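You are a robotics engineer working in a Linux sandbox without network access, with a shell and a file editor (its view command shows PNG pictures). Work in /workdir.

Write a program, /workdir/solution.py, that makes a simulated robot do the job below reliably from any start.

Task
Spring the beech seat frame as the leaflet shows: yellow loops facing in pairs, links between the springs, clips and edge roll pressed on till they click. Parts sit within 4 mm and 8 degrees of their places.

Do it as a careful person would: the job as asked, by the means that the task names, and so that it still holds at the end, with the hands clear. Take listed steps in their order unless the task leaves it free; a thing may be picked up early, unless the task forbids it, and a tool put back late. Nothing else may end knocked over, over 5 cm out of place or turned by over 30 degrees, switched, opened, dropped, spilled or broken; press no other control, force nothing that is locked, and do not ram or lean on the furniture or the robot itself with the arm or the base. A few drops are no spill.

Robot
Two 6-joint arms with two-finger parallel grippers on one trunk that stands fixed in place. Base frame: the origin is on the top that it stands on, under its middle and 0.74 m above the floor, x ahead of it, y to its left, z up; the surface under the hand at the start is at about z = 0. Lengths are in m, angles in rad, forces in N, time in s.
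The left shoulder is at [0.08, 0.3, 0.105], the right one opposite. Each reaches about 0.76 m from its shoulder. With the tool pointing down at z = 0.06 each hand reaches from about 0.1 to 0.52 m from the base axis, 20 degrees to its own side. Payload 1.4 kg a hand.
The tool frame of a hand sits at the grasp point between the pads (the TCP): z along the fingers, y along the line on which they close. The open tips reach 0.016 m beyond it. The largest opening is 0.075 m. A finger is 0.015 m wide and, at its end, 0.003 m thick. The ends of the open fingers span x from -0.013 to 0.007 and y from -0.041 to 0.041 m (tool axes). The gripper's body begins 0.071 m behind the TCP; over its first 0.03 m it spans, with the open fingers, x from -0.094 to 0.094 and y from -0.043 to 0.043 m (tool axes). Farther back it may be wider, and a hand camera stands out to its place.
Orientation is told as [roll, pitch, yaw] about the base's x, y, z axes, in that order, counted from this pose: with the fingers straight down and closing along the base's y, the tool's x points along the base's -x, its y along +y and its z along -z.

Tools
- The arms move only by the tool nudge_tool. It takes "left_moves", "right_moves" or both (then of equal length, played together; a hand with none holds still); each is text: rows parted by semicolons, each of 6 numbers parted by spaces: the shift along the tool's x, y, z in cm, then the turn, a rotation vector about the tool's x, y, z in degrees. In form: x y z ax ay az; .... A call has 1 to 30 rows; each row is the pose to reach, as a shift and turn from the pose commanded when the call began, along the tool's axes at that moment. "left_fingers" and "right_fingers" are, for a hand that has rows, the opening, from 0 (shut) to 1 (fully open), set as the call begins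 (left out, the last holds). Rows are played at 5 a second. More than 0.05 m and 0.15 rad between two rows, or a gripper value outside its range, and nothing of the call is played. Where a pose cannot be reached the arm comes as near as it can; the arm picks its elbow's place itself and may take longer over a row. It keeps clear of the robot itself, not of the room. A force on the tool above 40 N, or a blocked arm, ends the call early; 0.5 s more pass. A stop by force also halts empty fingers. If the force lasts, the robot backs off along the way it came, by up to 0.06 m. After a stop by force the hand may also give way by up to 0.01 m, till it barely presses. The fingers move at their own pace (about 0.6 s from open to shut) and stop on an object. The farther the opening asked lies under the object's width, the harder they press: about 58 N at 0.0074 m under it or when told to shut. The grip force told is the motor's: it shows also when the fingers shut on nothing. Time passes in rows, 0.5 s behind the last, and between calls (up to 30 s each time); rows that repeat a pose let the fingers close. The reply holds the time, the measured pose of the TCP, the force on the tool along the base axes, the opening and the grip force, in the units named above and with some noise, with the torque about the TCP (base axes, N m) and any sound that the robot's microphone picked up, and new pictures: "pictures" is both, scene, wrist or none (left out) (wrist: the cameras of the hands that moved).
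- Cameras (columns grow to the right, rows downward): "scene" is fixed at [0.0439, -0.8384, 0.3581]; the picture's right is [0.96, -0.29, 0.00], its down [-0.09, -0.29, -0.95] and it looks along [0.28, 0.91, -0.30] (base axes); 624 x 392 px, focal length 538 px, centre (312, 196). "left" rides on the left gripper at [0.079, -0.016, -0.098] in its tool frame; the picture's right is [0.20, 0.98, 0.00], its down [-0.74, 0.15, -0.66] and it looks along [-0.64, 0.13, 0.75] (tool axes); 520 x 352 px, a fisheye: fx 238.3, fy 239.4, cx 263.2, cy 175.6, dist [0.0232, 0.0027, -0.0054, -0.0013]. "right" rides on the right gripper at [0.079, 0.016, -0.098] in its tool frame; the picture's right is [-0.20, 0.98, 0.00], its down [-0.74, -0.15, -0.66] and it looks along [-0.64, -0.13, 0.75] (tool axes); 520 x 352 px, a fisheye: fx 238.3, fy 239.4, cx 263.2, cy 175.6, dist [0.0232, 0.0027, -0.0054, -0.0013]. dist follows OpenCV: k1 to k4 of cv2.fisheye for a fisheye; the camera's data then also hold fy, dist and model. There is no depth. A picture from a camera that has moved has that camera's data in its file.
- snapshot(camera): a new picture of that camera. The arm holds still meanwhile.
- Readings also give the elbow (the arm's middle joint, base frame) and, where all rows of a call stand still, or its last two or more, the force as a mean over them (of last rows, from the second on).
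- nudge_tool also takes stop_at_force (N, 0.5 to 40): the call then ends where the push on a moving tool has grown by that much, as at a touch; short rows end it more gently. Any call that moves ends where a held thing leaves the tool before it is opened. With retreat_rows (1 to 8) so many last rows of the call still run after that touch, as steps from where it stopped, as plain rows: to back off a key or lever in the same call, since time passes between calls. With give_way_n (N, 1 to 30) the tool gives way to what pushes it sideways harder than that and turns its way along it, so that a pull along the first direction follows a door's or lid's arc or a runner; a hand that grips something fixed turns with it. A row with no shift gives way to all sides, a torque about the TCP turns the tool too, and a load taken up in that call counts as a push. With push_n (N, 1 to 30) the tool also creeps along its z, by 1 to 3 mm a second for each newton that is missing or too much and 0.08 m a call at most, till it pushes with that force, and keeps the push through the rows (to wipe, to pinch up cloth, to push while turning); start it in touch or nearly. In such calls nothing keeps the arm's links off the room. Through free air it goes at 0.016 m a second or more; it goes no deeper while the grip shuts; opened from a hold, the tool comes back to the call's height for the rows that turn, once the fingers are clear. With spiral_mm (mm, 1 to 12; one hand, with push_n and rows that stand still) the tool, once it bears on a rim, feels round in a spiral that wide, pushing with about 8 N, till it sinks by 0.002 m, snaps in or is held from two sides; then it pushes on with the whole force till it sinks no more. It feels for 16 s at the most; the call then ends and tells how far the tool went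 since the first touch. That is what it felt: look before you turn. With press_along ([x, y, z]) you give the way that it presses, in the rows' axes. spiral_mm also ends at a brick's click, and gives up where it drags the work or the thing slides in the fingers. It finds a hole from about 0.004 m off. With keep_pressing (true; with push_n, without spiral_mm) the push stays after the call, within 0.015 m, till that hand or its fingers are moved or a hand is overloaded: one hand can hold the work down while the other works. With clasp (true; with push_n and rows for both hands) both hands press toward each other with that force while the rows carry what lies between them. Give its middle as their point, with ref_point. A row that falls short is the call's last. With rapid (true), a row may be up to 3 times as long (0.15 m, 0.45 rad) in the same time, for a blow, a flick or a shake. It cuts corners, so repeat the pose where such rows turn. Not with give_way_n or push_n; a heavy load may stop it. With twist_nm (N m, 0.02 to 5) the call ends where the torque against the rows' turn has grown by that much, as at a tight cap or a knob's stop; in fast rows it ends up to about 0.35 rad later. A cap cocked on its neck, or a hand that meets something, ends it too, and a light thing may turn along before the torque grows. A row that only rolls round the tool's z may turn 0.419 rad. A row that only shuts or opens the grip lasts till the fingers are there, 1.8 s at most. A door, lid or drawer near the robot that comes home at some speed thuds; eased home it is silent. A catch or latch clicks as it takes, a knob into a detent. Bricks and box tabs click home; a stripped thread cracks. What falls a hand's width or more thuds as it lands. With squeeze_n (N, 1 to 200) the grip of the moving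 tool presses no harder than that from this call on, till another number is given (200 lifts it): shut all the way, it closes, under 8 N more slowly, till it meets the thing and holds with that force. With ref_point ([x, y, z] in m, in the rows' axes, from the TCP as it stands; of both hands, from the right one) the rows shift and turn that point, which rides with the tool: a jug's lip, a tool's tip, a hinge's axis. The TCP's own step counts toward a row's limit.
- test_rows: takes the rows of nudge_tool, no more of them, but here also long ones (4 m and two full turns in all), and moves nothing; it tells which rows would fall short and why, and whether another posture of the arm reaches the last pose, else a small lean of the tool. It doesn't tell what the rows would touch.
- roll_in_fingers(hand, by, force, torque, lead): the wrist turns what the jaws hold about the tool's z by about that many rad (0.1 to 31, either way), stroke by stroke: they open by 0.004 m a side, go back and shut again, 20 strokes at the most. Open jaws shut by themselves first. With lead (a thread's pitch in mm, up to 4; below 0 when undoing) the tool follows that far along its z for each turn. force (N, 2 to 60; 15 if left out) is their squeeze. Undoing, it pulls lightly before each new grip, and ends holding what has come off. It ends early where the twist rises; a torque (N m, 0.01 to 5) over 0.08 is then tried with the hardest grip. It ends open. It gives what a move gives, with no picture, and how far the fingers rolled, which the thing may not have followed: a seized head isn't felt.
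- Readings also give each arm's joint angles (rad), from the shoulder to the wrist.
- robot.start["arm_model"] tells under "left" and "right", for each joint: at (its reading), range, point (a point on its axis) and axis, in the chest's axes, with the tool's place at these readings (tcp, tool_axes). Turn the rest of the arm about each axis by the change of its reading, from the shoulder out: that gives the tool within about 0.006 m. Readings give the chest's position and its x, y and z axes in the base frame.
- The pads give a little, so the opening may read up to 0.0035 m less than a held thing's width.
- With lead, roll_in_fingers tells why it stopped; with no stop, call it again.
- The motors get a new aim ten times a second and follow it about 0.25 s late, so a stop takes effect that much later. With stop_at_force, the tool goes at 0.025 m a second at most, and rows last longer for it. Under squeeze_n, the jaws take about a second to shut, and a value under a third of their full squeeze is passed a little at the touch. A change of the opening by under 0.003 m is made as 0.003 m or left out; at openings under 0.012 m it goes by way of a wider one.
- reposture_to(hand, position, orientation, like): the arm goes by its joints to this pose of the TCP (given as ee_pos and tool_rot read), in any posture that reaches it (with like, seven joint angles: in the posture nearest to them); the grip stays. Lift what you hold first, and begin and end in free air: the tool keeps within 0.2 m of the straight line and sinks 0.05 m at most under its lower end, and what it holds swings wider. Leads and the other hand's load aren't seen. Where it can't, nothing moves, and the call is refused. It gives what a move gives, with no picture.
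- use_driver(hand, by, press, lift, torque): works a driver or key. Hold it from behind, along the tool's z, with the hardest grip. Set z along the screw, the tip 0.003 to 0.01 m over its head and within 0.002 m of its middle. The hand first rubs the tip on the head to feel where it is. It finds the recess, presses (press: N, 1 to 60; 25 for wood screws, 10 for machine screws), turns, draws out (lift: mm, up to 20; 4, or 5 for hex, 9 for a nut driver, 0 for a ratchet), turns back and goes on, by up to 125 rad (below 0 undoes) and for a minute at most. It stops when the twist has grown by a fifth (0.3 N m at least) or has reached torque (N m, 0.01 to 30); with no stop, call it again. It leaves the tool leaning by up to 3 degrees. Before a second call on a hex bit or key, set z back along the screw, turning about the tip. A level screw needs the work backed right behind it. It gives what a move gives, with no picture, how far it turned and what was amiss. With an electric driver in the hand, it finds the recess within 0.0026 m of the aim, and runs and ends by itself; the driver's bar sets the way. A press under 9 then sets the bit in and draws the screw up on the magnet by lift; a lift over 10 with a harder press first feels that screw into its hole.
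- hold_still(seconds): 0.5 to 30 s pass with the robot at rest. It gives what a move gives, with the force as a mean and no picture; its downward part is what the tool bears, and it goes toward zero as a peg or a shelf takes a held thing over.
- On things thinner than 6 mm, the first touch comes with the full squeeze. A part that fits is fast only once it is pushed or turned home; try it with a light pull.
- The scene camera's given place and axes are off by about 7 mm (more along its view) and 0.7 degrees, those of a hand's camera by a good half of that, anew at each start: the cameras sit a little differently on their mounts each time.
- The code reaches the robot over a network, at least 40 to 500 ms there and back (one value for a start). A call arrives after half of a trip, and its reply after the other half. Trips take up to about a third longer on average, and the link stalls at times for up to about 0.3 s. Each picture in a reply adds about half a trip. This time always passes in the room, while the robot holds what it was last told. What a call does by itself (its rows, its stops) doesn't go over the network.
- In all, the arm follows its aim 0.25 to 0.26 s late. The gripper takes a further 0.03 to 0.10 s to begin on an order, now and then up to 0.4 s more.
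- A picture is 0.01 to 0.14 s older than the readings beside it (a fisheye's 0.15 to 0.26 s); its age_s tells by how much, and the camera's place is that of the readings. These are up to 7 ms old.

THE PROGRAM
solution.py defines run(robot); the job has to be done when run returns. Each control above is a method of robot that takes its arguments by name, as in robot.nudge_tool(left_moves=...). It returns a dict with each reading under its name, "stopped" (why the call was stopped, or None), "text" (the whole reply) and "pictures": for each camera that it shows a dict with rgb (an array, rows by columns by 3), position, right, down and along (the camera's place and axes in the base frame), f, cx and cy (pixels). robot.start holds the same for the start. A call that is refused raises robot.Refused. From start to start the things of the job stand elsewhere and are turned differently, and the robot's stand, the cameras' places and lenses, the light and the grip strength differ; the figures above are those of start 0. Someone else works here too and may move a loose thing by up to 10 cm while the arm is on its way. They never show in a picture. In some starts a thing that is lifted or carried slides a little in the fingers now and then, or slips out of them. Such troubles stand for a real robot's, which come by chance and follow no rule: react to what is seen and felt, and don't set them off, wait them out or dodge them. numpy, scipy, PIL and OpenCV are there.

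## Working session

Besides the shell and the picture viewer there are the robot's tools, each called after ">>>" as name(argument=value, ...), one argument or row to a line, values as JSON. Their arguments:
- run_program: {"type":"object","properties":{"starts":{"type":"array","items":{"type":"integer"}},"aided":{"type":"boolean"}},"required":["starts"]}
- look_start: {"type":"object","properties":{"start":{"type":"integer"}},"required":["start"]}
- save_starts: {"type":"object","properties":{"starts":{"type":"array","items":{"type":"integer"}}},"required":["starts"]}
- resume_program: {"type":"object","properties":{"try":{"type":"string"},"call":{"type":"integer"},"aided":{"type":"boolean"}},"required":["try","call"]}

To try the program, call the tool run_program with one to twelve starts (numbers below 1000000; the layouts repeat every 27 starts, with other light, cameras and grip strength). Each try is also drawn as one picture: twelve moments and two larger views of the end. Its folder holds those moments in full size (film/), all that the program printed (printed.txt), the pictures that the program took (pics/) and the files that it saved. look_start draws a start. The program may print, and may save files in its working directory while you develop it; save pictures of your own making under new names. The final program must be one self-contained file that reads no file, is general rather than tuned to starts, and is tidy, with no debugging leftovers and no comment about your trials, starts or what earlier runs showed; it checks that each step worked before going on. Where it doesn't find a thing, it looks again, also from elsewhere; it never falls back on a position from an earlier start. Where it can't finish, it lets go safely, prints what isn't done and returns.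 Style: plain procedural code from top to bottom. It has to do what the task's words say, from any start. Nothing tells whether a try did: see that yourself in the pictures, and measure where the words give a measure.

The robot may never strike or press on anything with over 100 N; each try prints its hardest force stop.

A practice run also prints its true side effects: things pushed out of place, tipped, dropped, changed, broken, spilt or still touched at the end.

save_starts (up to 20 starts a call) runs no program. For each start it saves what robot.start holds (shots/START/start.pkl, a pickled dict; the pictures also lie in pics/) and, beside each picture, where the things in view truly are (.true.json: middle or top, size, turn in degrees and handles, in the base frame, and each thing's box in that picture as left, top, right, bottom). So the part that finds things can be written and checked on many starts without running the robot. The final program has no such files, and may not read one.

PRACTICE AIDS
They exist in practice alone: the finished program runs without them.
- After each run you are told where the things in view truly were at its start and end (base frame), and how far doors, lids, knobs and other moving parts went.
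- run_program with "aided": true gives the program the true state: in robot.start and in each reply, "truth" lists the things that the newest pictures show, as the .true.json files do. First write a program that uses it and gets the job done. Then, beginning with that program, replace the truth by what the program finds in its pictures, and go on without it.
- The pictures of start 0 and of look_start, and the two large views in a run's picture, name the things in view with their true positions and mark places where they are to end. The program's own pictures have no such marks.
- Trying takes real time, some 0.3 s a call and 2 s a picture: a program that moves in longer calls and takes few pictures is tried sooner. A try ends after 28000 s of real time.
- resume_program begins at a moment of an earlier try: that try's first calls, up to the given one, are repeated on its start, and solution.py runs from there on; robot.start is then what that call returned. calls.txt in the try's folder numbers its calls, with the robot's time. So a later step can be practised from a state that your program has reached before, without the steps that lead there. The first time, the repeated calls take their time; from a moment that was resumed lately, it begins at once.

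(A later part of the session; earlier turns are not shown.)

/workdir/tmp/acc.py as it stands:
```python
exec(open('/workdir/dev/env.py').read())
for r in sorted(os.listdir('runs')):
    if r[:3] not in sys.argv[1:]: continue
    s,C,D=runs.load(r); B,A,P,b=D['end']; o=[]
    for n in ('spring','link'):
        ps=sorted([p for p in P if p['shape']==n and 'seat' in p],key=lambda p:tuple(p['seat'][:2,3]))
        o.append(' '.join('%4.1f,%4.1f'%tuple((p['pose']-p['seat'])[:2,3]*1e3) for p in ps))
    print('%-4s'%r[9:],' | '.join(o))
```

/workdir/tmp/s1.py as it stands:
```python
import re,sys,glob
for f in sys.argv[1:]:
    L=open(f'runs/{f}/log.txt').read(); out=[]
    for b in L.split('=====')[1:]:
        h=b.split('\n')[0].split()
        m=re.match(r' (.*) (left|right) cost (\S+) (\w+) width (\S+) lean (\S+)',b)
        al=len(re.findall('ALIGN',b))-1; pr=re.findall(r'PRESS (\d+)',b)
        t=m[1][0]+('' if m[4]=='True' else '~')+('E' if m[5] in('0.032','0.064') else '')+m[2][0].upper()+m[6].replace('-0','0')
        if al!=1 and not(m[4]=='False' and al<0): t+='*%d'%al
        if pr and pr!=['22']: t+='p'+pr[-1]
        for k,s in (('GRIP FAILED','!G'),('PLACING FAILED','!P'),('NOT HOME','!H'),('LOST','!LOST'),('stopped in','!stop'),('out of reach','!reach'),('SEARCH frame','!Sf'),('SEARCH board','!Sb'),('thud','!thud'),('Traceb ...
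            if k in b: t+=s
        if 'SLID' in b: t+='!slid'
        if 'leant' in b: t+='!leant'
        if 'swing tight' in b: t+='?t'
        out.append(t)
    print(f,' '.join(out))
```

```bash
cd /workdir && ls && wc -l src/*.py && cat build.sh
```

```text
__pycache__
build.sh
dev
pics
runs
shots
solution.py
src
start0
tmp
  119 src/a_geom.py
  138 src/b_shapes.py
  231 src/c_sight.py
   78 src/d_calib.py
   94 src/e_plan.py
  194 src/f_move.py
  326 src/g_world.py
  166 src/h_handle.py
  228 src/z_main.py
 1574 total
#!/bin/sh
# dev build; arguments are extra dev snippets put before the recorder
cd /workdir; cat src/*.py "$@" dev/rec.py > solution.py; python3 -m py_compile solution.py
```

>>> run_program(
  starts=[83,110,75,102,49,59,62,64,65,66,67,68],
)

```text
start 83: the program ran to its end; ended at 1003 s after 400 calls; force stops 0; side effects: none; picture: runs/029_start83/film.png
truly, at the start (base frame, m): beech seat frame middle [0.357, 0.053, 0.022], turned -91.0 degrees; zigzag spring middle [0.216, 0.365, 0.01], turned -7.0 degrees; zigzag spring middle [0.303, 0.374, 0.01], turned 2.0 degrees; zigzag spring middle [0.393, 0.375, 0.01], turned -9.0 degrees; zigzag spring middle [0.484, 0.408, 0.01], turned 2.0 degrees; spring link middle [0.399, -0.253, 0.01], turned -60.0 degrees; spring link middle [0.345, -0.4, 0.01], turned 41.0 degrees; spring link middle [0.478, -0.305, 0.01], turned 117.0 degrees; spring link middle [0.542, -0.28, 0.01], turned -53.0 degrees; spring clip middle [0.19, -0.272, 0.019], turned -89.0 degrees; spring clip middle [0.191, -0.318, 0.019], turned -89.0 degrees; spring clip middle [0.192, -0.364, 0.019], turned -89.0 degrees; spring clip middle [0.193, -0.41, 0.019], turned -89.0 degrees; spring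 clip middle [0.246, -0.271, 0.019], turned -89.0 degrees; spring clip middle [0.247, -0.317, 0.019], turned -89.0 degrees; spring clip middle [0.248, -0.363, 0.019], turned -89.0 degrees
truly, at the end (base frame, m): beech seat frame middle [0.357, 0.053, 0.022], turned -91.0 degrees; zigzag spring middle [0.367, 0.082, 0.038], turned 88.0 degrees; zigzag spring middle [0.366, 0.022, 0.038], turned -91.0 degrees; zigzag spring middle [0.367, 0.146, 0.038], turned -91.0 degrees; zigzag spring middle [0.364, -0.039, 0.038], turned 89.0 degrees; spring link middle [0.365, -0.01, 0.048], turned 89.0 degrees; spring link middle [0.366, 0.114, 0.048], turned 90.0 degrees; spring link middle [0.342, 0.052, 0.048], turned -91.0 degrees; spring link middle [0.39, 0.052, 0.048], turned 89.0 degrees; spring clip middle [0.478, 0.082, 0.031], turned 89.0 degrees; spring clip middle [0.476, -0.042, 0.031], turned -91.0 degrees; spring clip middle [0.257, 0.085, 0.031], turned 89.0 degrees; spring clip middle [0.258, 0.147, 0.031], turned 89.0 degrees; spring clip middle [0.478, 0.144, 0.031], turned -91.0 degrees; spring clip middle [0.256, 0.023, 0.031], turned -91.0 degrees; spring clip middle [0.255, -0.039, 0.031], turned -91.0 degrees

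start 110: the program ran to its end; ended at 1088 s after 390 calls; force stops 0; side effects: none; picture: runs/029_start110/film.png
truly, at the start (base frame, m): beech seat frame middle [0.357, 0.053, 0.022], turned -91.0 degrees; zigzag spring middle [0.216, 0.365, 0.01], turned -7.0 degrees; zigzag spring middle [0.303, 0.374, 0.01], turned 2.0 degrees; zigzag spring middle [0.393, 0.375, 0.01], turned -9.0 degrees; zigzag spring middle [0.484, 0.408, 0.01], turned 2.0 degrees; spring link middle [0.399, -0.253, 0.01], turned -60.0 degrees; spring link middle [0.345, -0.4, 0.01], turned 41.0 degrees; spring link middle [0.478, -0.305, 0.01], turned 117.0 degrees; spring link middle [0.542, -0.28, 0.01], turned -53.0 degrees; spring clip middle [0.19, -0.272, 0.019], turned -89.0 degrees; spring clip middle [0.191, -0.318, 0.019], turned -89.0 degrees; spring clip middle [0.192, -0.364, 0.019], turned -89.0 degrees; spring clip middle [0.193, -0.41, 0.019], turned -89.0 degrees; spring clip middle [0.246, -0.271, 0.019], turned -89.0 degrees; spring clip middle [0.247, -0.317, 0.019], turned -89.0 degrees; spring clip middle [0.248, -0.363, 0.019], turned -89.0 degrees
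truly, at the end (base frame, m): beech seat frame middle [0.357, 0.053, 0.022], turned -91.0 degrees; zigzag spring middle [0.367, 0.084, 0.038], turned 89.0 degrees; zigzag spring middle [0.366, 0.023, 0.038], turned -90.0 degrees; zigzag spring middle [0.368, 0.145, 0.038], turned -91.0 degrees; zigzag spring middle [0.365, -0.04, 0.038], turned 89.0 degrees; spring link middle [0.365, -0.009, 0.048], turned 90.0 degrees; spring link middle [0.368, 0.115, 0.048], turned 89.0 degrees; spring link middle [0.343, 0.052, 0.048], turned -91.0 degrees; spring link middle [0.391, 0.052, 0.048], turned 89.0 degrees; spring clip middle [0.476, -0.042, 0.031], turned 89.0 degrees; spring clip middle [0.478, 0.082, 0.031], turned 89.0 degrees; spring clip middle [0.257, 0.085, 0.031], turned 89.0 degrees; spring clip middle [0.258, 0.147, 0.031], turned 89.0 degrees; spring clip middle [0.478, 0.144, 0.031], turned -91.0 degrees; spring clip middle [0.255, -0.039, 0.031], turned -91.0 degrees; spring clip middle [0.256, 0.023, 0.031], turned -91.0 degrees

start 75: the program ran to its end; ended at 982 s after 370 calls; force stops 0; side effects: none; picture: runs/029_start75/film.png
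truly, at the start (base frame, m): beech seat frame middle [0.339, 0.043, 0.022], turned -77.0 degrees; zigzag spring middle [0.156, 0.362, 0.01], turned -178.0 degrees; zigzag spring middle [0.273, 0.368, 0.01], turned 7.0 degrees; zigzag spring middle [0.39, 0.377, 0.01], turned -1.0 degrees; zigzag spring middle [0.515, 0.407, 0.01], turned -171.0 degrees; spring link middle [0.542, -0.26, 0.01], turned -72.0 degrees; spring link middle [0.364, -0.274, 0.01], turned 52.0 degrees; spring link middle [0.467, -0.257, 0.01], turned -74.0 degrees; spring link middle [0.486, -0.372, 0.01], turned -124.0 degrees; spring clip middle [0.18, -0.255, 0.019], turned -79.0 degrees; spring clip middle [0.188, -0.3, 0.019], turned -79.0 degrees; spring clip middle [0.197, -0.346, 0.019], turned -79.0 degrees; spring clip middle [0.205, -0.391, 0.019], turned -79.0 degrees; spring clip middle [0.235, -0.245, 0.019], turned -79.0 degrees; spring clip middle [0.243, -0.29, 0.019], turned -79.0 degrees; spring clip middle [0.252, -0.335, 0.019], turned -79.0 degrees
truly, at the end (base frame, m): beech seat frame middle [0.339, 0.043, 0.022], turned -77.0 degrees; zigzag spring middle [0.37, -0.045, 0.038], turned 102.0 degrees; zigzag spring middle [0.355, 0.015, 0.038], turned -77.0 degrees; zigzag spring middle [0.328, 0.135, 0.038], turned -77.0 degrees; zigzag spring middle [0.341, 0.073, 0.038], turned 102.0 degrees; spring link middle [0.373, 0.049, 0.048], turned 102.0 degrees; spring link middle [0.334, 0.104, 0.048], turned 103.0 degrees; spring link middle [0.362, -0.015, 0.048], turned 104.0 degrees; spring link middle [0.324, 0.038, 0.048], turned -78.0 degrees; spring clip middle [0.234, 0.051, 0.031], turned 103.0 degrees; spring clip middle [0.463, 0.04, 0.031], turned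 -77.0 degrees; spring clip middle [0.248, -0.009, 0.031], turned -77.0 degrees; spring clip middle [0.436, 0.161, 0.031], turned -78.0 degrees; spring clip middle [0.262, -0.07, 0.031], turned -78.0 degrees; spring clip middle [0.221, 0.112, 0.031], turned -78.0 degrees; spring clip middle [0.449, 0.1, 0.031], turned -78.0 degrees

start 102: the program ran to its end; ended at 929 s after 374 calls; force stops 0; side effects: none; picture: runs/029_start102/film.png
truly, at the start (base frame, m): beech seat frame middle [0.339, 0.043, 0.022], turned -77.0 degrees; zigzag spring middle [0.156, 0.362, 0.01], turned -178.0 degrees; zigzag spring middle [0.273, 0.368, 0.01], turned 7.0 degrees; zigzag spring middle [0.39, 0.377, 0.01], turned -1.0 degrees; zigzag spring middle [0.515, 0.407, 0.01], turned -171.0 degrees; spring link middle [0.542, -0.26, 0.01], turned -72.0 degrees; spring link middle [0.364, -0.274, 0.01], turned 52.0 degrees; spring link middle [0.467, -0.257, 0.01], turned -74.0 degrees; spring link middle [0.486, -0.372, 0.01], turned -124.0 degrees; spring clip middle [0.188, -0.3, 0.019], turned -79.0 degrees; spring clip middle [0.197, -0.346, 0.019], turned -79.0 degrees; spring clip middle [0.205, -0.391, 0.019], turned -79.0 degrees; spring clip middle [0.235, -0.245, 0.019], turned -79.0 degrees; spring clip middle [0.243, -0.29, 0.019], turned -79.0 degrees; spring clip middle [0.252, -0.335, 0.019], turned -79.0 degrees; spring clip middle [0.26, -0.38, 0.019], turned -79.0 degrees
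truly, at the end (base frame, m): beech seat frame middle [0.339, 0.043, 0.022], turned -77.0 degrees; zigzag spring middle [0.37, -0.045, 0.038], turned 103.0 degrees; zigzag spring middle [0.356, 0.015, 0.038], turned -77.0 degrees; zigzag spring middle [0.329, 0.136, 0.038], turned -77.0 degrees; zigzag spring middle [0.343, 0.076, 0.038], turned 102.0 degrees; spring link middle [0.373, 0.05, 0.048], turned 103.0 degrees; spring link middle [0.336, 0.106, 0.048], turned 103.0 degrees; spring link middle [0.326, 0.04, 0.048], turned 103.0 degrees; spring link middle [0.363, -0.015, 0.048], turned -77.0 degrees; spring clip middle [0.221, 0.112, 0.031], turned 103.0 degrees; spring clip middle [0.449, 0.1, 0.031], turned 103.0 degrees; spring clip middle [0.477, -0.021, 0.031], turned -78.0 degrees; spring clip middle [0.248, -0.009, 0.031], turned -77.0 degrees; spring clip middle [0.436, 0.161, 0.031], turned -77.0 degrees; spring clip middle [0.234, 0.052, 0.031], turned -77.0 degrees; edge roll middle [0.207, 0.014, 0.045], turned 103.0 degrees

start 49: the program ran to its end; ended at 982 s after 363 calls; force stops 0; side effects: none; picture: runs/029_start49/film.png
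truly, at the start (base frame, m): beech seat frame middle [0.359, 0.123, 0.022], turned -96.0 degrees; zigzag spring middle [0.178, 0.459, 0.01], turned 12.0 degrees; zigzag spring middle [0.331, 0.478, 0.01], turned -14.0 degrees; zigzag spring middle [0.428, 0.507, 0.01], turned -3.0 degrees; zigzag spring middle [0.505, 0.491, 0.01], turned 4.0 degrees; spring link middle [0.407, -0.148, 0.01], turned -25.0 degrees; spring link middle [0.392, -0.285, 0.01], turned -91.0 degrees; spring link middle [0.556, -0.185, 0.01], turned -60.0 degrees; spring link middle [0.483, -0.295, 0.01], turned -110.0 degrees; spring clip middle [0.213, -0.16, 0.019], turned -79.0 degrees; spring clip middle [0.222, -0.205, 0.019], turned -79.0 degrees; spring clip middle [0.231, -0.25, 0.019], turned -79.0 degrees; spring clip middle [0.24, -0.295, 0.019], turned -79.0 degrees; spring clip middle [0.267, -0.149, 0.019], turned -79.0 degrees; spring clip middle [0.276, -0.194, 0.019], turned -79.0 degrees; spring clip middle [0.286, -0.239, 0.019], turned -79.0 degrees
truly, at the end (base frame, m): beech seat frame middle [0.359, 0.123, 0.022], turned -96.0 degrees; zigzag spring middle [0.378, 0.213, 0.038], turned -96.0 degrees; zigzag spring middle [0.361, 0.029, 0.038], turned 85.0 degrees; zigzag spring middle [0.365, 0.09, 0.038], turned -96.0 degrees; zigzag spring middle [0.372, 0.15, 0.038], turned 83.0 degrees; spring link middle [0.346, 0.123, 0.048], turned 84.0 degrees; spring link middle [0.363, 0.06, 0.048], turned -96.0 degrees; spring link middle [0.392, 0.118, 0.048], turned 84.0 degrees; spring link middle [0.376, 0.182, 0.048], turned -95.0 degrees; spring clip middle [0.269, 0.225, 0.031], turned -96.0 degrees; spring clip middle [0.476, 0.08, 0.031], turned -96.0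 degrees; spring clip middle [0.257, 0.102, 0.031], turned 85.0 degrees; spring clip middle [0.263, 0.164, 0.031], turned 84.0 degrees; spring clip middle [0.488, 0.203, 0.031], turned -96.0 degrees; spring clip middle [0.482, 0.142, 0.031], turned -96.0 degrees; spring clip middle [0.25, 0.04, 0.031], turned -96.0 degrees

start 59: the program ran to its end; ended at 1188 s after 418 calls; force stops 0; side effects: none; picture: runs/029_start59/film.png
truly, at the start (base frame, m): beech seat frame middle [0.396, 0.119, 0.022], turned -95.0 degrees; zigzag spring middle [0.163, 0.387, 0.01], turned 178.0 degrees; zigzag spring middle [0.325, 0.493, 0.01], turned -17.0 degrees; zigzag spring middle [0.419, 0.465, 0.01], turned 0.0 degrees; zigzag spring middle [0.519, 0.465, 0.01], turned 10.0 degrees; spring link middle [0.45, -0.188, 0.01], turned -77.0 degrees; spring link middle [0.437, -0.274, 0.01], turned -94.0 degrees; spring link middle [0.507, -0.198, 0.01], turned -78.0 degrees; spring link middle [0.578, -0.213, 0.01], turned 3.0 degrees; spring clip middle [0.307, -0.161, 0.019], turned -128.0 degrees; spring clip middle [0.279, -0.197, 0.019], turned -128.0 degrees; spring clip middle [0.25, -0.233, 0.019], turned -128.0 degrees; spring clip middle [0.222, -0.269, 0.019], turned -128.0 degrees; spring clip middle [0.351, -0.196, 0.019], turned -128.0 degrees; spring clip middle [0.323, -0.232, 0.019], turned -128.0 degrees; spring clip middle [0.294, -0.268, 0.019], turned -128.0 degrees
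truly, at the end (base frame, m): beech seat frame middle [0.396, 0.119, 0.022], turned -95.0 degrees; zigzag spring middle [0.398, 0.026, 0.038], turned 85.0 degrees; zigzag spring middle [0.403, 0.087, 0.038], turned -94.0 degrees; zigzag spring middle [0.413, 0.21, 0.038], turned -95.0 degrees; zigzag spring middle [0.407, 0.146, 0.038], turned 85.0 degrees; spring link middle [0.429, 0.114, 0.048], turned -95.0 degrees; spring link middle [0.41, 0.178, 0.048], turned -96.0 degrees; spring link middle [0.381, 0.117, 0.048], turned -95.0 degrees; spring link middle [0.399, 0.057, 0.048], turned 85.0 degrees; spring clip middle [0.518, 0.14, 0.031], turned -95.0 degrees; spring clip middle [0.513, 0.078, 0.031], turned -96.0 degrees; spring clip middle [0.523, 0.202, 0.031], turned -95.0 degrees; spring clip middle [0.293, 0.096, 0.031], turned 85.0 degrees; spring clip middle [0.303, 0.219, 0.031], turned -95.0 degrees; spring clip middle [0.289, 0.034, 0.031], turned -94.0 degrees; spring clip middle [0.508, 0.016, 0.031], turned -95.0 degrees

start 62: the program ran to its end; ended at 1087 s after 407 calls; force stops 0; side effects: none; picture: runs/029_start62/film.png
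truly, at the start (base frame, m): beech seat frame middle [0.308, 0.037, 0.022], turned -84.0 degrees; zigzag spring middle [0.238, 0.393, 0.01], turned 15.0 degrees; zigzag spring middle [0.344, 0.386, 0.01], turned 3.0 degrees; zigzag spring middle [0.419, 0.365, 0.01], turned 0.0 degrees; zigzag spring middle [0.523, 0.351, 0.01], turned -7.0 degrees; spring link middle [0.446, -0.305, 0.01], turned -97.0 degrees; spring link middle [0.375, -0.411, 0.01], turned 108.0 degrees; spring link middle [0.397, -0.289, 0.01], turned -112.0 degrees; spring link middle [0.519, -0.388, 0.01], turned -77.0 degrees; spring clip middle [0.213, -0.276, 0.019], turned -116.0 degrees; spring clip middle [0.193, -0.317, 0.019], turned -116.0 degrees; spring clip middle [0.172, -0.358, 0.019], turned -116.0 degrees; spring clip middle [0.152, -0.4, 0.019], turned -116.0 degrees; spring clip middle [0.263, -0.301, 0.019], turned -116.0 degrees; spring clip middle [0.243, -0.342, 0.019], turned -116.0 degrees; spring clip middle [0.223, -0.383, 0.019], turned -116.0 degrees
truly, at the end (base frame, m): beech seat frame middle [0.308, 0.037, 0.022], turned -84.0 degrees; zigzag spring middle [0.314, 0.069, 0.038], turned 96.0 degrees; zigzag spring middle [0.308, 0.131, 0.038], turned -84.0 degrees; zigzag spring middle [0.32, 0.008, 0.038], turned -83.0 degrees; zigzag spring middle [0.326, -0.054, 0.038], turned 96.0 degrees; spring link middle [0.292, 0.036, 0.048], turned -84.0 degrees; spring link middle [0.31, 0.1, 0.048], turned -84.0 degrees; spring link middle [0.324, -0.022, 0.048], turned -84.0 degrees; spring link middle [0.341, 0.041, 0.048], turned 96.0 degrees; spring clip middle [0.424, 0.08, 0.031], turned -84.0 degrees; spring clip middle [0.437, -0.043, 0.031],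 turned 96.0 degrees; spring clip middle [0.198, 0.119, 0.031], turned 96.0 degrees; spring clip middle [0.218, -0.066, 0.031], turned 96.0 degrees; spring clip middle [0.205, 0.057, 0.031], turned -84.0 degrees; spring clip middle [0.417, 0.142, 0.031], turned -84.0 degrees; spring clip middle [0.211, -0.005, 0.031], turned -84.0 degrees

start 64: the program ran to its end; ended at 1046 s after 392 calls; force stops 0; side effects: none; picture: runs/029_start64/film.png
truly, at the start (base frame, m): beech seat frame middle [0.384, 0.225, 0.022], turned -85.0 degrees; zigzag spring middle [0.146, 0.545, 0.01], turned 29.0 degrees; zigzag spring middle [0.301, 0.598, 0.01], turned -2.0 degrees; zigzag spring middle [0.395, 0.576, 0.01], turned 11.0 degrees; zigzag spring middle [0.545, 0.567, 0.01], turned 163.0 degrees; spring link middle [0.416, -0.053, 0.01], turned -107.0 degrees; spring link middle [0.444, -0.195, 0.01], turned -68.0 degrees; spring link middle [0.526, -0.047, 0.01], turned -112.0 degrees; spring link middle [0.606, -0.175, 0.01], turned -65.0 degrees; spring clip middle [0.258, -0.094, 0.019], turned -80.0 degrees; spring clip middle [0.266, -0.14, 0.019], turned -80.0 degrees; spring clip middle [0.274, -0.185, 0.019], turned -80.0 degrees; spring clip middle [0.281, -0.23, 0.019], turned -80.0 degrees; spring clip middle [0.313, -0.085, 0.019], turned -80.0 degrees; spring clip middle [0.321, -0.13, 0.019], turned -80.0 degrees; spring clip middle [0.329, -0.176, 0.019], turned -80.0 degrees
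truly, at the end (base frame, m): beech seat frame middle [0.384, 0.225, 0.022], turned -85.0 degrees; zigzag spring middle [0.387, 0.318, 0.038], turned -85.0 degrees; zigzag spring middle [0.397, 0.196, 0.038], turned -85.0 degrees; zigzag spring middle [0.393, 0.256, 0.038], turned 95.0 degrees; zigzag spring middle [0.403, 0.135, 0.038], turned 95.0 degrees; spring link middle [0.389, 0.287, 0.048], turned -84.0 degrees; spring link middle [0.42, 0.227, 0.048], turned -85.0 degrees; spring link middle [0.399, 0.165, 0.048], turned -85.0 degrees; spring link middle [0.371, 0.224, 0.048], turned -85.0 degrees; spring clip middle [0.501, 0.267, 0.031], turned -85.0 degrees; spring clip middle [0.282, 0.248, 0.031], turned 95.0 degrees; spring clip middle [0.507, 0.205, 0.031], turned -85.0 degrees; spring clip middle [0.287, 0.186, 0.031], turned -85.0 degrees; spring clip middle [0.496, 0.329, 0.031], turned -85.0 degrees; spring clip middle [0.276, 0.309, 0.031], turned 95.0 degrees; spring clip middle [0.512, 0.143, 0.031], turned -85.0 degrees

start 65: the program ran to its end; ended at 640 s after 264 calls; force stops 0; side effects: none; picture: runs/029_start65/film.png
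truly, at the start (base frame, m): beech seat frame middle [0.32, 0.029, 0.022], turned 82.0 degrees; zigzag spring middle [0.259, 0.396, 0.01], turned -6.0 degrees; zigzag spring middle [0.332, 0.361, 0.01], turned 0.0 degrees; zigzag spring middle [0.405, 0.337, 0.01], turned 4.0 degrees; zigzag spring middle [0.5, 0.362, 0.01], turned 4.0 degrees; spring link middle [0.352, -0.304, 0.01], turned -113.0 degrees; spring link middle [0.559, -0.319, 0.01], turned -77.0 degrees; spring link middle [0.55, -0.175, 0.01], turned -99.0 degrees; spring link middle [0.468, -0.337, 0.01], turned -124.0 degrees; spring clip middle [0.205, -0.294, 0.019], turned -95.0 degrees; spring clip middle [0.201, -0.34, 0.019], turned -95.0 degrees; spring clip middle [0.198, -0.386, 0.019], turned -95.0 degrees; spring clip middle [0.194, -0.431, 0.019], turned -95.0 degrees; spring clip middle [0.261, -0.298, 0.019], turned -95.0 degrees; spring clip middle [0.257, -0.344, 0.019], turned -95.0 degrees; spring clip middle [0.254, -0.39, 0.019], turned -95.0 degrees
truly, at the end (base frame, m): beech seat frame middle [0.32, 0.029, 0.022], turned 82.0 degrees; zigzag spring middle [0.313, 0.06, 0.038], turned 82.0 degrees; zigzag spring middle [0.323, 0.122, 0.038], turned -98.0 degrees; zigzag spring middle [0.298, -0.062, 0.038], turned 83.0 degrees; zigzag spring middle [0.306, -0.002, 0.038], turned -98.0 degrees; spring link middle [0.352, -0.304, 0.01], turned -113.0 degrees; spring link middle [0.559, -0.319, 0.01], turned -77.0 degrees; spring link middle [0.55, -0.175, 0.01], turned -99.0 degrees; spring link middle [0.468, -0.337, 0.01], turned -124.0 degrees; spring clip middle [0.213, 0.137, 0.031], turned -98.0 degrees; spring clip middle [0.205, 0.075, 0.031], turned 82.0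 degrees; spring clip middle [0.189, -0.048, 0.031], turned -98.0 degrees; spring clip middle [0.415, -0.016, 0.031], turned -98.0 degrees; spring clip middle [0.407, -0.077, 0.031], turned -98.0 degrees; spring clip middle [0.197, 0.014, 0.031], turned 83.0 degrees; spring clip middle [0.251, -0.436, 0.019], turned -92.0 degrees
Not done: the clip at x = 0.031, y = -0.110 on the frame.
Not done: the link at x = -0.062, y = 0.000 on the frame.
Not done: the link at x = 0.062, y = 0.000 on the frame.
Not done: the link at x = 0.000, y = -0.025 on the frame.
Not done: the link at x = 0.000, y = 0.025 on the frame.
Not done: the edge roll at x = 0.000, y = -0.146 on the frame.

start 66: the program ran to its end; ended at 982 s after 374 calls; force stops 0; side effects: none; picture: runs/029_start66/film.png
truly, at the start (base frame, m): beech seat frame middle [0.317, 0.186, 0.022], turned -80.0 degrees; zigzag spring middle [0.217, 0.534, 0.01], turned 11.0 degrees; zigzag spring middle [0.319, 0.554, 0.01], turned 9.0 degrees; zigzag spring middle [0.419, 0.509, 0.01], turned -1.0 degrees; zigzag spring middle [0.574, 0.513, 0.01], turned 37.0 degrees; spring link middle [0.533, -0.107, 0.01], turned -81.0 degrees; spring link middle [0.387, -0.237, 0.01], turned -117.0 degrees; spring link middle [0.397, -0.146, 0.01], turned -63.0 degrees; spring link middle [0.514, -0.229, 0.01], turned -118.0 degrees; spring clip middle [0.248, -0.104, 0.019], turned -118.0 degrees; spring clip middle [0.183, -0.226, 0.019], turned -118.0 degrees; spring clip middle [0.297, -0.13, 0.019], turned -118.0 degrees; spring clip middle [0.275, -0.171, 0.019], turned -118.0 degrees; spring clip middle [0.254, -0.212, 0.019], turned -118.0 degrees; spring clip middle [0.232, -0.252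, 0.019], turned -118.0 degrees; edge roll middle [0.333, -0.034, 0.013], turned 0.0 degrees
truly, at the end (base frame, m): beech seat frame middle [0.317, 0.186, 0.022], turned -80.0 degrees; zigzag spring middle [0.31, 0.279, 0.038], turned -80.0 degrees; zigzag spring middle [0.333, 0.157, 0.038], turned -80.0 degrees; zigzag spring middle [0.323, 0.217, 0.038], turned 100.0 degrees; zigzag spring middle [0.343, 0.096, 0.038], turned 100.0 degrees; spring link middle [0.352, 0.191, 0.048], turned -80.0 degrees; spring link middle [0.305, 0.183, 0.048], turned -80.0 degrees; spring link middle [0.316, 0.248, 0.048], turned -79.0 degrees; spring link middle [0.339, 0.126, 0.048], turned -81.0 degrees; spring clip middle [0.202, 0.26, 0.031], turned -80.0 degrees; spring clip middle [0.43, 0.238, 0.031], turned -80.0 degrees; spring clip middle [0.419, 0.299, 0.031], turned -80.0 degrees; spring clip middle [0.223, 0.138, 0.031], turned 100.0 degrees; spring clip middle [0.451, 0.116, 0.031], turned -79.0 degrees; spring clip middle [0.212, 0.199, 0.031], turned -80.0 degrees; edge roll middle [0.183, 0.162, 0.045], turned 100.0 degrees

start 67: the program ran to its end; ended at 1281 s after 468 calls; force stops 0; side effects: none; picture: runs/029_start67/film.png
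truly, at the start (base frame, m): beech seat frame middle [0.39, 0.144, 0.022], turned -87.0 degrees; zigzag spring middle [0.243, 0.443, 0.01], turned -11.0 degrees; zigzag spring middle [0.347, 0.491, 0.01], turned 5.0 degrees; zigzag spring middle [0.425, 0.509, 0.01], turned 1.0 degrees; zigzag spring middle [0.51, 0.475, 0.01], turned -5.0 degrees; spring link middle [0.413, -0.193, 0.01], turned -86.0 degrees; spring link middle [0.551, -0.275, 0.01], turned -107.0 degrees; spring link middle [0.591, -0.144, 0.01], turned -117.0 degrees; spring link middle [0.459, -0.329, 0.01], turned 88.0 degrees; spring clip middle [0.3, -0.201, 0.019], turned -97.0 degrees; spring clip middle [0.294, -0.246, 0.019], turned -97.0 degrees; spring clip middle [0.289, -0.292, 0.019], turned -97.0 degrees; spring clip middle [0.283, -0.338, 0.019], turned -97.0 degrees; spring clip middle [0.356, -0.207, 0.019], turned -97.0 degrees; spring clip middle [0.35, -0.253, 0.019], turned -97.0 degrees; spring clip middle [0.345, -0.299, 0.019], turned -97.0 degrees
truly, at the end (base frame, m): beech seat frame middle [0.39, 0.144, 0.022], turned -87.0 degrees; zigzag spring middle [0.397, 0.175, 0.038], turned 93.0 degrees; zigzag spring middle [0.394, 0.236, 0.038], turned -86.0 degrees; zigzag spring middle [0.402, 0.114, 0.038], turned -87.0 degrees; zigzag spring middle [0.406, 0.052, 0.038], turned 93.0 degrees; spring link middle [0.404, 0.083, 0.048], turned -86.0 degrees; spring link middle [0.424, 0.146, 0.048], turned -87.0 degrees; spring link middle [0.396, 0.205, 0.048], turned 94.0 degrees; spring link middle [0.375, 0.144, 0.048], turned 94.0 degrees; spring clip middle [0.512, 0.12, 0.031], turned -87.0 degrees; spring clip middle [0.508, 0.182, 0.031], turned -86.0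 degrees; spring clip middle [0.288, 0.169, 0.031], turned -86.0 degrees; spring clip middle [0.296, 0.045, 0.031], turned -86.0 degrees; spring clip middle [0.504, 0.244, 0.031], turned -86.0 degrees; spring clip middle [0.284, 0.231, 0.031], turned -86.0 degrees; spring clip middle [0.292, 0.107, 0.031], turned -86.0 degrees

start 68: the program ran to its end; ended at 1010 s after 401 calls; force stops 0; side effects: none; picture: runs/029_start68/film.png
truly, at the start (base frame, m): beech seat frame middle [0.395, 0.076, 0.022], turned -97.0 degrees; zigzag spring middle [0.165, 0.319, 0.01], turned -4.0 degrees; zigzag spring middle [0.274, 0.443, 0.01], turned -14.0 degrees; zigzag spring middle [0.408, 0.411, 0.01], turned 5.0 degrees; zigzag spring middle [0.508, 0.434, 0.01], turned -1.0 degrees; spring link middle [0.41, -0.24, 0.01], turned 18.0 degrees; spring link middle [0.529, -0.362, 0.01], turned -94.0 degrees; spring link middle [0.529, -0.234, 0.01], turned -72.0 degrees; spring link middle [0.629, -0.317, 0.01], turned -103.0 degrees; spring clip middle [0.267, -0.256, 0.019], turned -88.0 degrees; spring clip middle [0.269, -0.302, 0.019], turned -88.0 degrees; spring clip middle [0.27, -0.348, 0.019], turned -88.0 degrees; spring clip middle [0.272, -0.394, 0.019], turned -88.0 degrees; spring clip middle [0.323, -0.254, 0.019], turned -88.0 degrees; spring clip middle [0.325, -0.3, 0.019], turned -88.0 degrees; spring clip middle [0.326, -0.346, 0.019], turned -88.0 degrees
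truly, at the end (base frame, m): beech seat frame middle [0.395, 0.076, 0.022], turned -97.0 degrees; zigzag spring middle [0.394, -0.018, 0.038], turned 83.0 degrees; zigzag spring middle [0.401, 0.044, 0.038], turned -98.0 degrees; zigzag spring middle [0.416, 0.166, 0.038], turned -96.0 degrees; zigzag spring middle [0.409, 0.104, 0.038], turned 82.0 degrees; spring link middle [0.398, 0.014, 0.048], turned 82.0 degrees; spring link middle [0.381, 0.078, 0.048], turned 83.0 degrees; spring link middle [0.412, 0.136, 0.048], turned 83.0 degrees; spring link middle [0.43, 0.071, 0.048], turned -97.0 degrees; spring clip middle [0.299, 0.118, 0.031], turned 83.0 degrees; spring clip middle [0.292, 0.057, 0.031], turned -97.0 degrees; spring clip middle [0.284, -0.005, 0.031], turned -97.0 degrees; spring clip middle [0.503, -0.031, 0.031], turned -97.0 degrees; spring clip middle [0.525, 0.154, 0.031], turned -97.0 degrees; spring clip middle [0.518, 0.092, 0.031], turned -97.0 degrees; spring clip middle [0.51, 0.031, 0.031], turned -97.0 degrees
```

```bash
cd /workdir
python3 tmp/s1.py $(ls runs | grep ^029); python3 tmp/acc.py 029; tail -40 runs/029_start65/printed.txt | cut -c1-220
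```

```text
029_start102 sL10 sL0 s~L-35 sL15 sL15 c~R-35 cL15 cEL35 cR-30*2 cER-10 cR25 cR5 cR0 cR0 lR20 lR10 lR20 lR10 eR0p29
029_start110 sL5 sL0 s~L5 sL15 sL-25 c~R-25 cL15 c~R0 cL10 cER-15 cR30 cR-10 cER10 cR5 cR0 lR30 lR15 lR25 lR20 eR10*3p29
029_start49 sL5 sL0 sL-20*2 sL10 cEL25 cEL25 cEL15*2 cER20!reach cR25!reach cEL15 cR-10 cR5 lL30*-1!G lR40 lR15 lR30 lR25 eR15p29!reach
029_start59 sL5 sL0 s~L-15 sL10 sL10 cL35 cL35!reach cR30 cL25 cER25*3 cL20!reach cR-10*3 cR5 l~R0 lL0 lR20 lR35 lR25 eR15*3?t
029_start62 sL10 sL0 s~L0 sL5 s~L10 sL15 c~R0 cL5 cER30*3 cR-30*2!reach cER25 cER-15 cER-10 cR5 cR0 lR20 lR10 lR15*-1!G lR15 lR10 eR5*3p29
029_start64 sL0 sL0 sL35 sL5?t cEL30?t cER30?t cEL25?t cL-10 cR25?t cL-5?t cL15 cL10?t lR45*-1!G lEL25?t lL-10 l~ER30?t lL0?t l~R0?t lL-5?t eL5
029_start65 s~L0 sL10*3 sL-10 sL10*2 sL0 cER35 cR25*-1!P!LOST!stop cER15*2 cR-15*2 cR15 cR10 cR0 cR0
029_start66 sL0 sL0 s~L25 sL0 sL0*2?t cER25*2 cR0*2 cL25!reach?t cEL5 cL20 cL15 cL15 cR5?t lL25?t lR25?t lR40?t lR30?t eR15*2?t
029_start67 sL5 sL0 s~L15 sL10 sL-10 c~R15 cL10 c~R15 cL25*2 c~R15 cL5 c~R15 cL15 cEL30 cER25 cR20*2 cR15 l~R35 lL-5?t lR30 l~R-15 lL10 l~R0 lL5 eL15
029_start68 sL15*2 sL5 s~L-30 sL20 sL10*2 c~R0 cL20*2 c~R0 cL20 cR35 cER25 cR25 cR-10 cR10 cR0 lR35 lR15*3 lER30 lR20 eR10p29
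029_start75 sL10 sL0 s~L-35 sL15 sL15 cEL35 cR-30*3 cER-35*2 cR30 cER-10*2 cR5 cR0 cR0 lR20 lR10*2 lR20 lR10 eR0
029_start83 sL10 sL0 s~L5 sR10 sL-20*2 c~R-25 cL15 c~R0 cL10 cER-20 cR30*2 cR-10*3 cER10 cR5 cR0 lR30 lR15 lR25 lR15 eR10
102   0.4,-0.9 -0.2, 0.1  0.7,-0.6  0.4,-0.8 |  0.1, 0.3  0.9, 0.3  1.3, 0.8  0.6, 0.3
110  -0.3, 0.1  0.8,-0.2 -1.0,-0.0  0.2, 0.1 | -0.5,-0.4  0.6,-0.2 -0.5, 0.3 -0.2,-0.3
49   -1.1,-0.7 -0.1,-0.0 -0.9,-0.7 -0.7, 0.6 |  1.7, 0.5  1.7, 0.3  1.8,-0.8  1.0, 0.8
59   -0.8,-0.8 -0.5,-1.2 -0.3,-0.9 -0.7,-0.1 |  1.7, 0.5  3.2, 0.1  2.5,-0.1 -0.2,-1.1
62   -1.8, 0.5  0.0, 0.1  0.7, 0.4  0.0,-0.0 | -0.5,-0.8 -0.2,-1.2  0.2,-0.8 -1.2, 0.8
64   -1.0,-0.8  0.7, 0.1 -0.6, 0.4 -1.1, 1.1 |  0.9, 0.8  0.4, 1.3  1.1, 1.6 -0.1, 0.4
65    0.8,-0.2 -1.4,-0.5 -0.2,-0.3  0.2,-0.9 | 
66   -0.7, 0.0 -0.6, 0.4 -0.8, 0.2  1.0, 0.1 |  1.0,-0.2  1.0, 1.8  2.1, 1.8  1.4, 1.2
67   -0.7, 0.8  0.3,-0.2  1.0, 0.9  1.4, 0.8 |  1.2, 0.3 -0.8,-0.0 -0.1, 0.3  0.2, 1.5
68    0.0,-0.7 -0.0,-0.2  2.1,-1.0  1.1,-0.8 |  0.3,-0.3 -0.2, 0.5  0.7, 1.0  0.1, 0.8
75   -1.5, 0.0  0.3,-0.4  0.2,-0.8  0.6,-0.4 |  0.7,-1.1  1.9,-1.5  2.0, 0.6  0.6, 1.0
83   -1.3,-0.2  0.2, 0.6 -0.7, 0.3 -1.2,-0.9 |  1.2,-2.1  1.3,-0.5  0.4,-0.8  0.9,-1.1
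Not done: the clip at x = 0.031, y = -0.110 on the frame.
Not done: the link at x = -0.062, y = 0.000 on the frame.
Not done: the link at x = 0.062, y = 0.000 on the frame.
Not done: the link at x = 0.000, y = -0.025 on the frame.
Not done: the link at x = 0.000, y = 0.025 on the frame.
Not done: the edge roll at x = 0.000, y = -0.146 on the frame.
```

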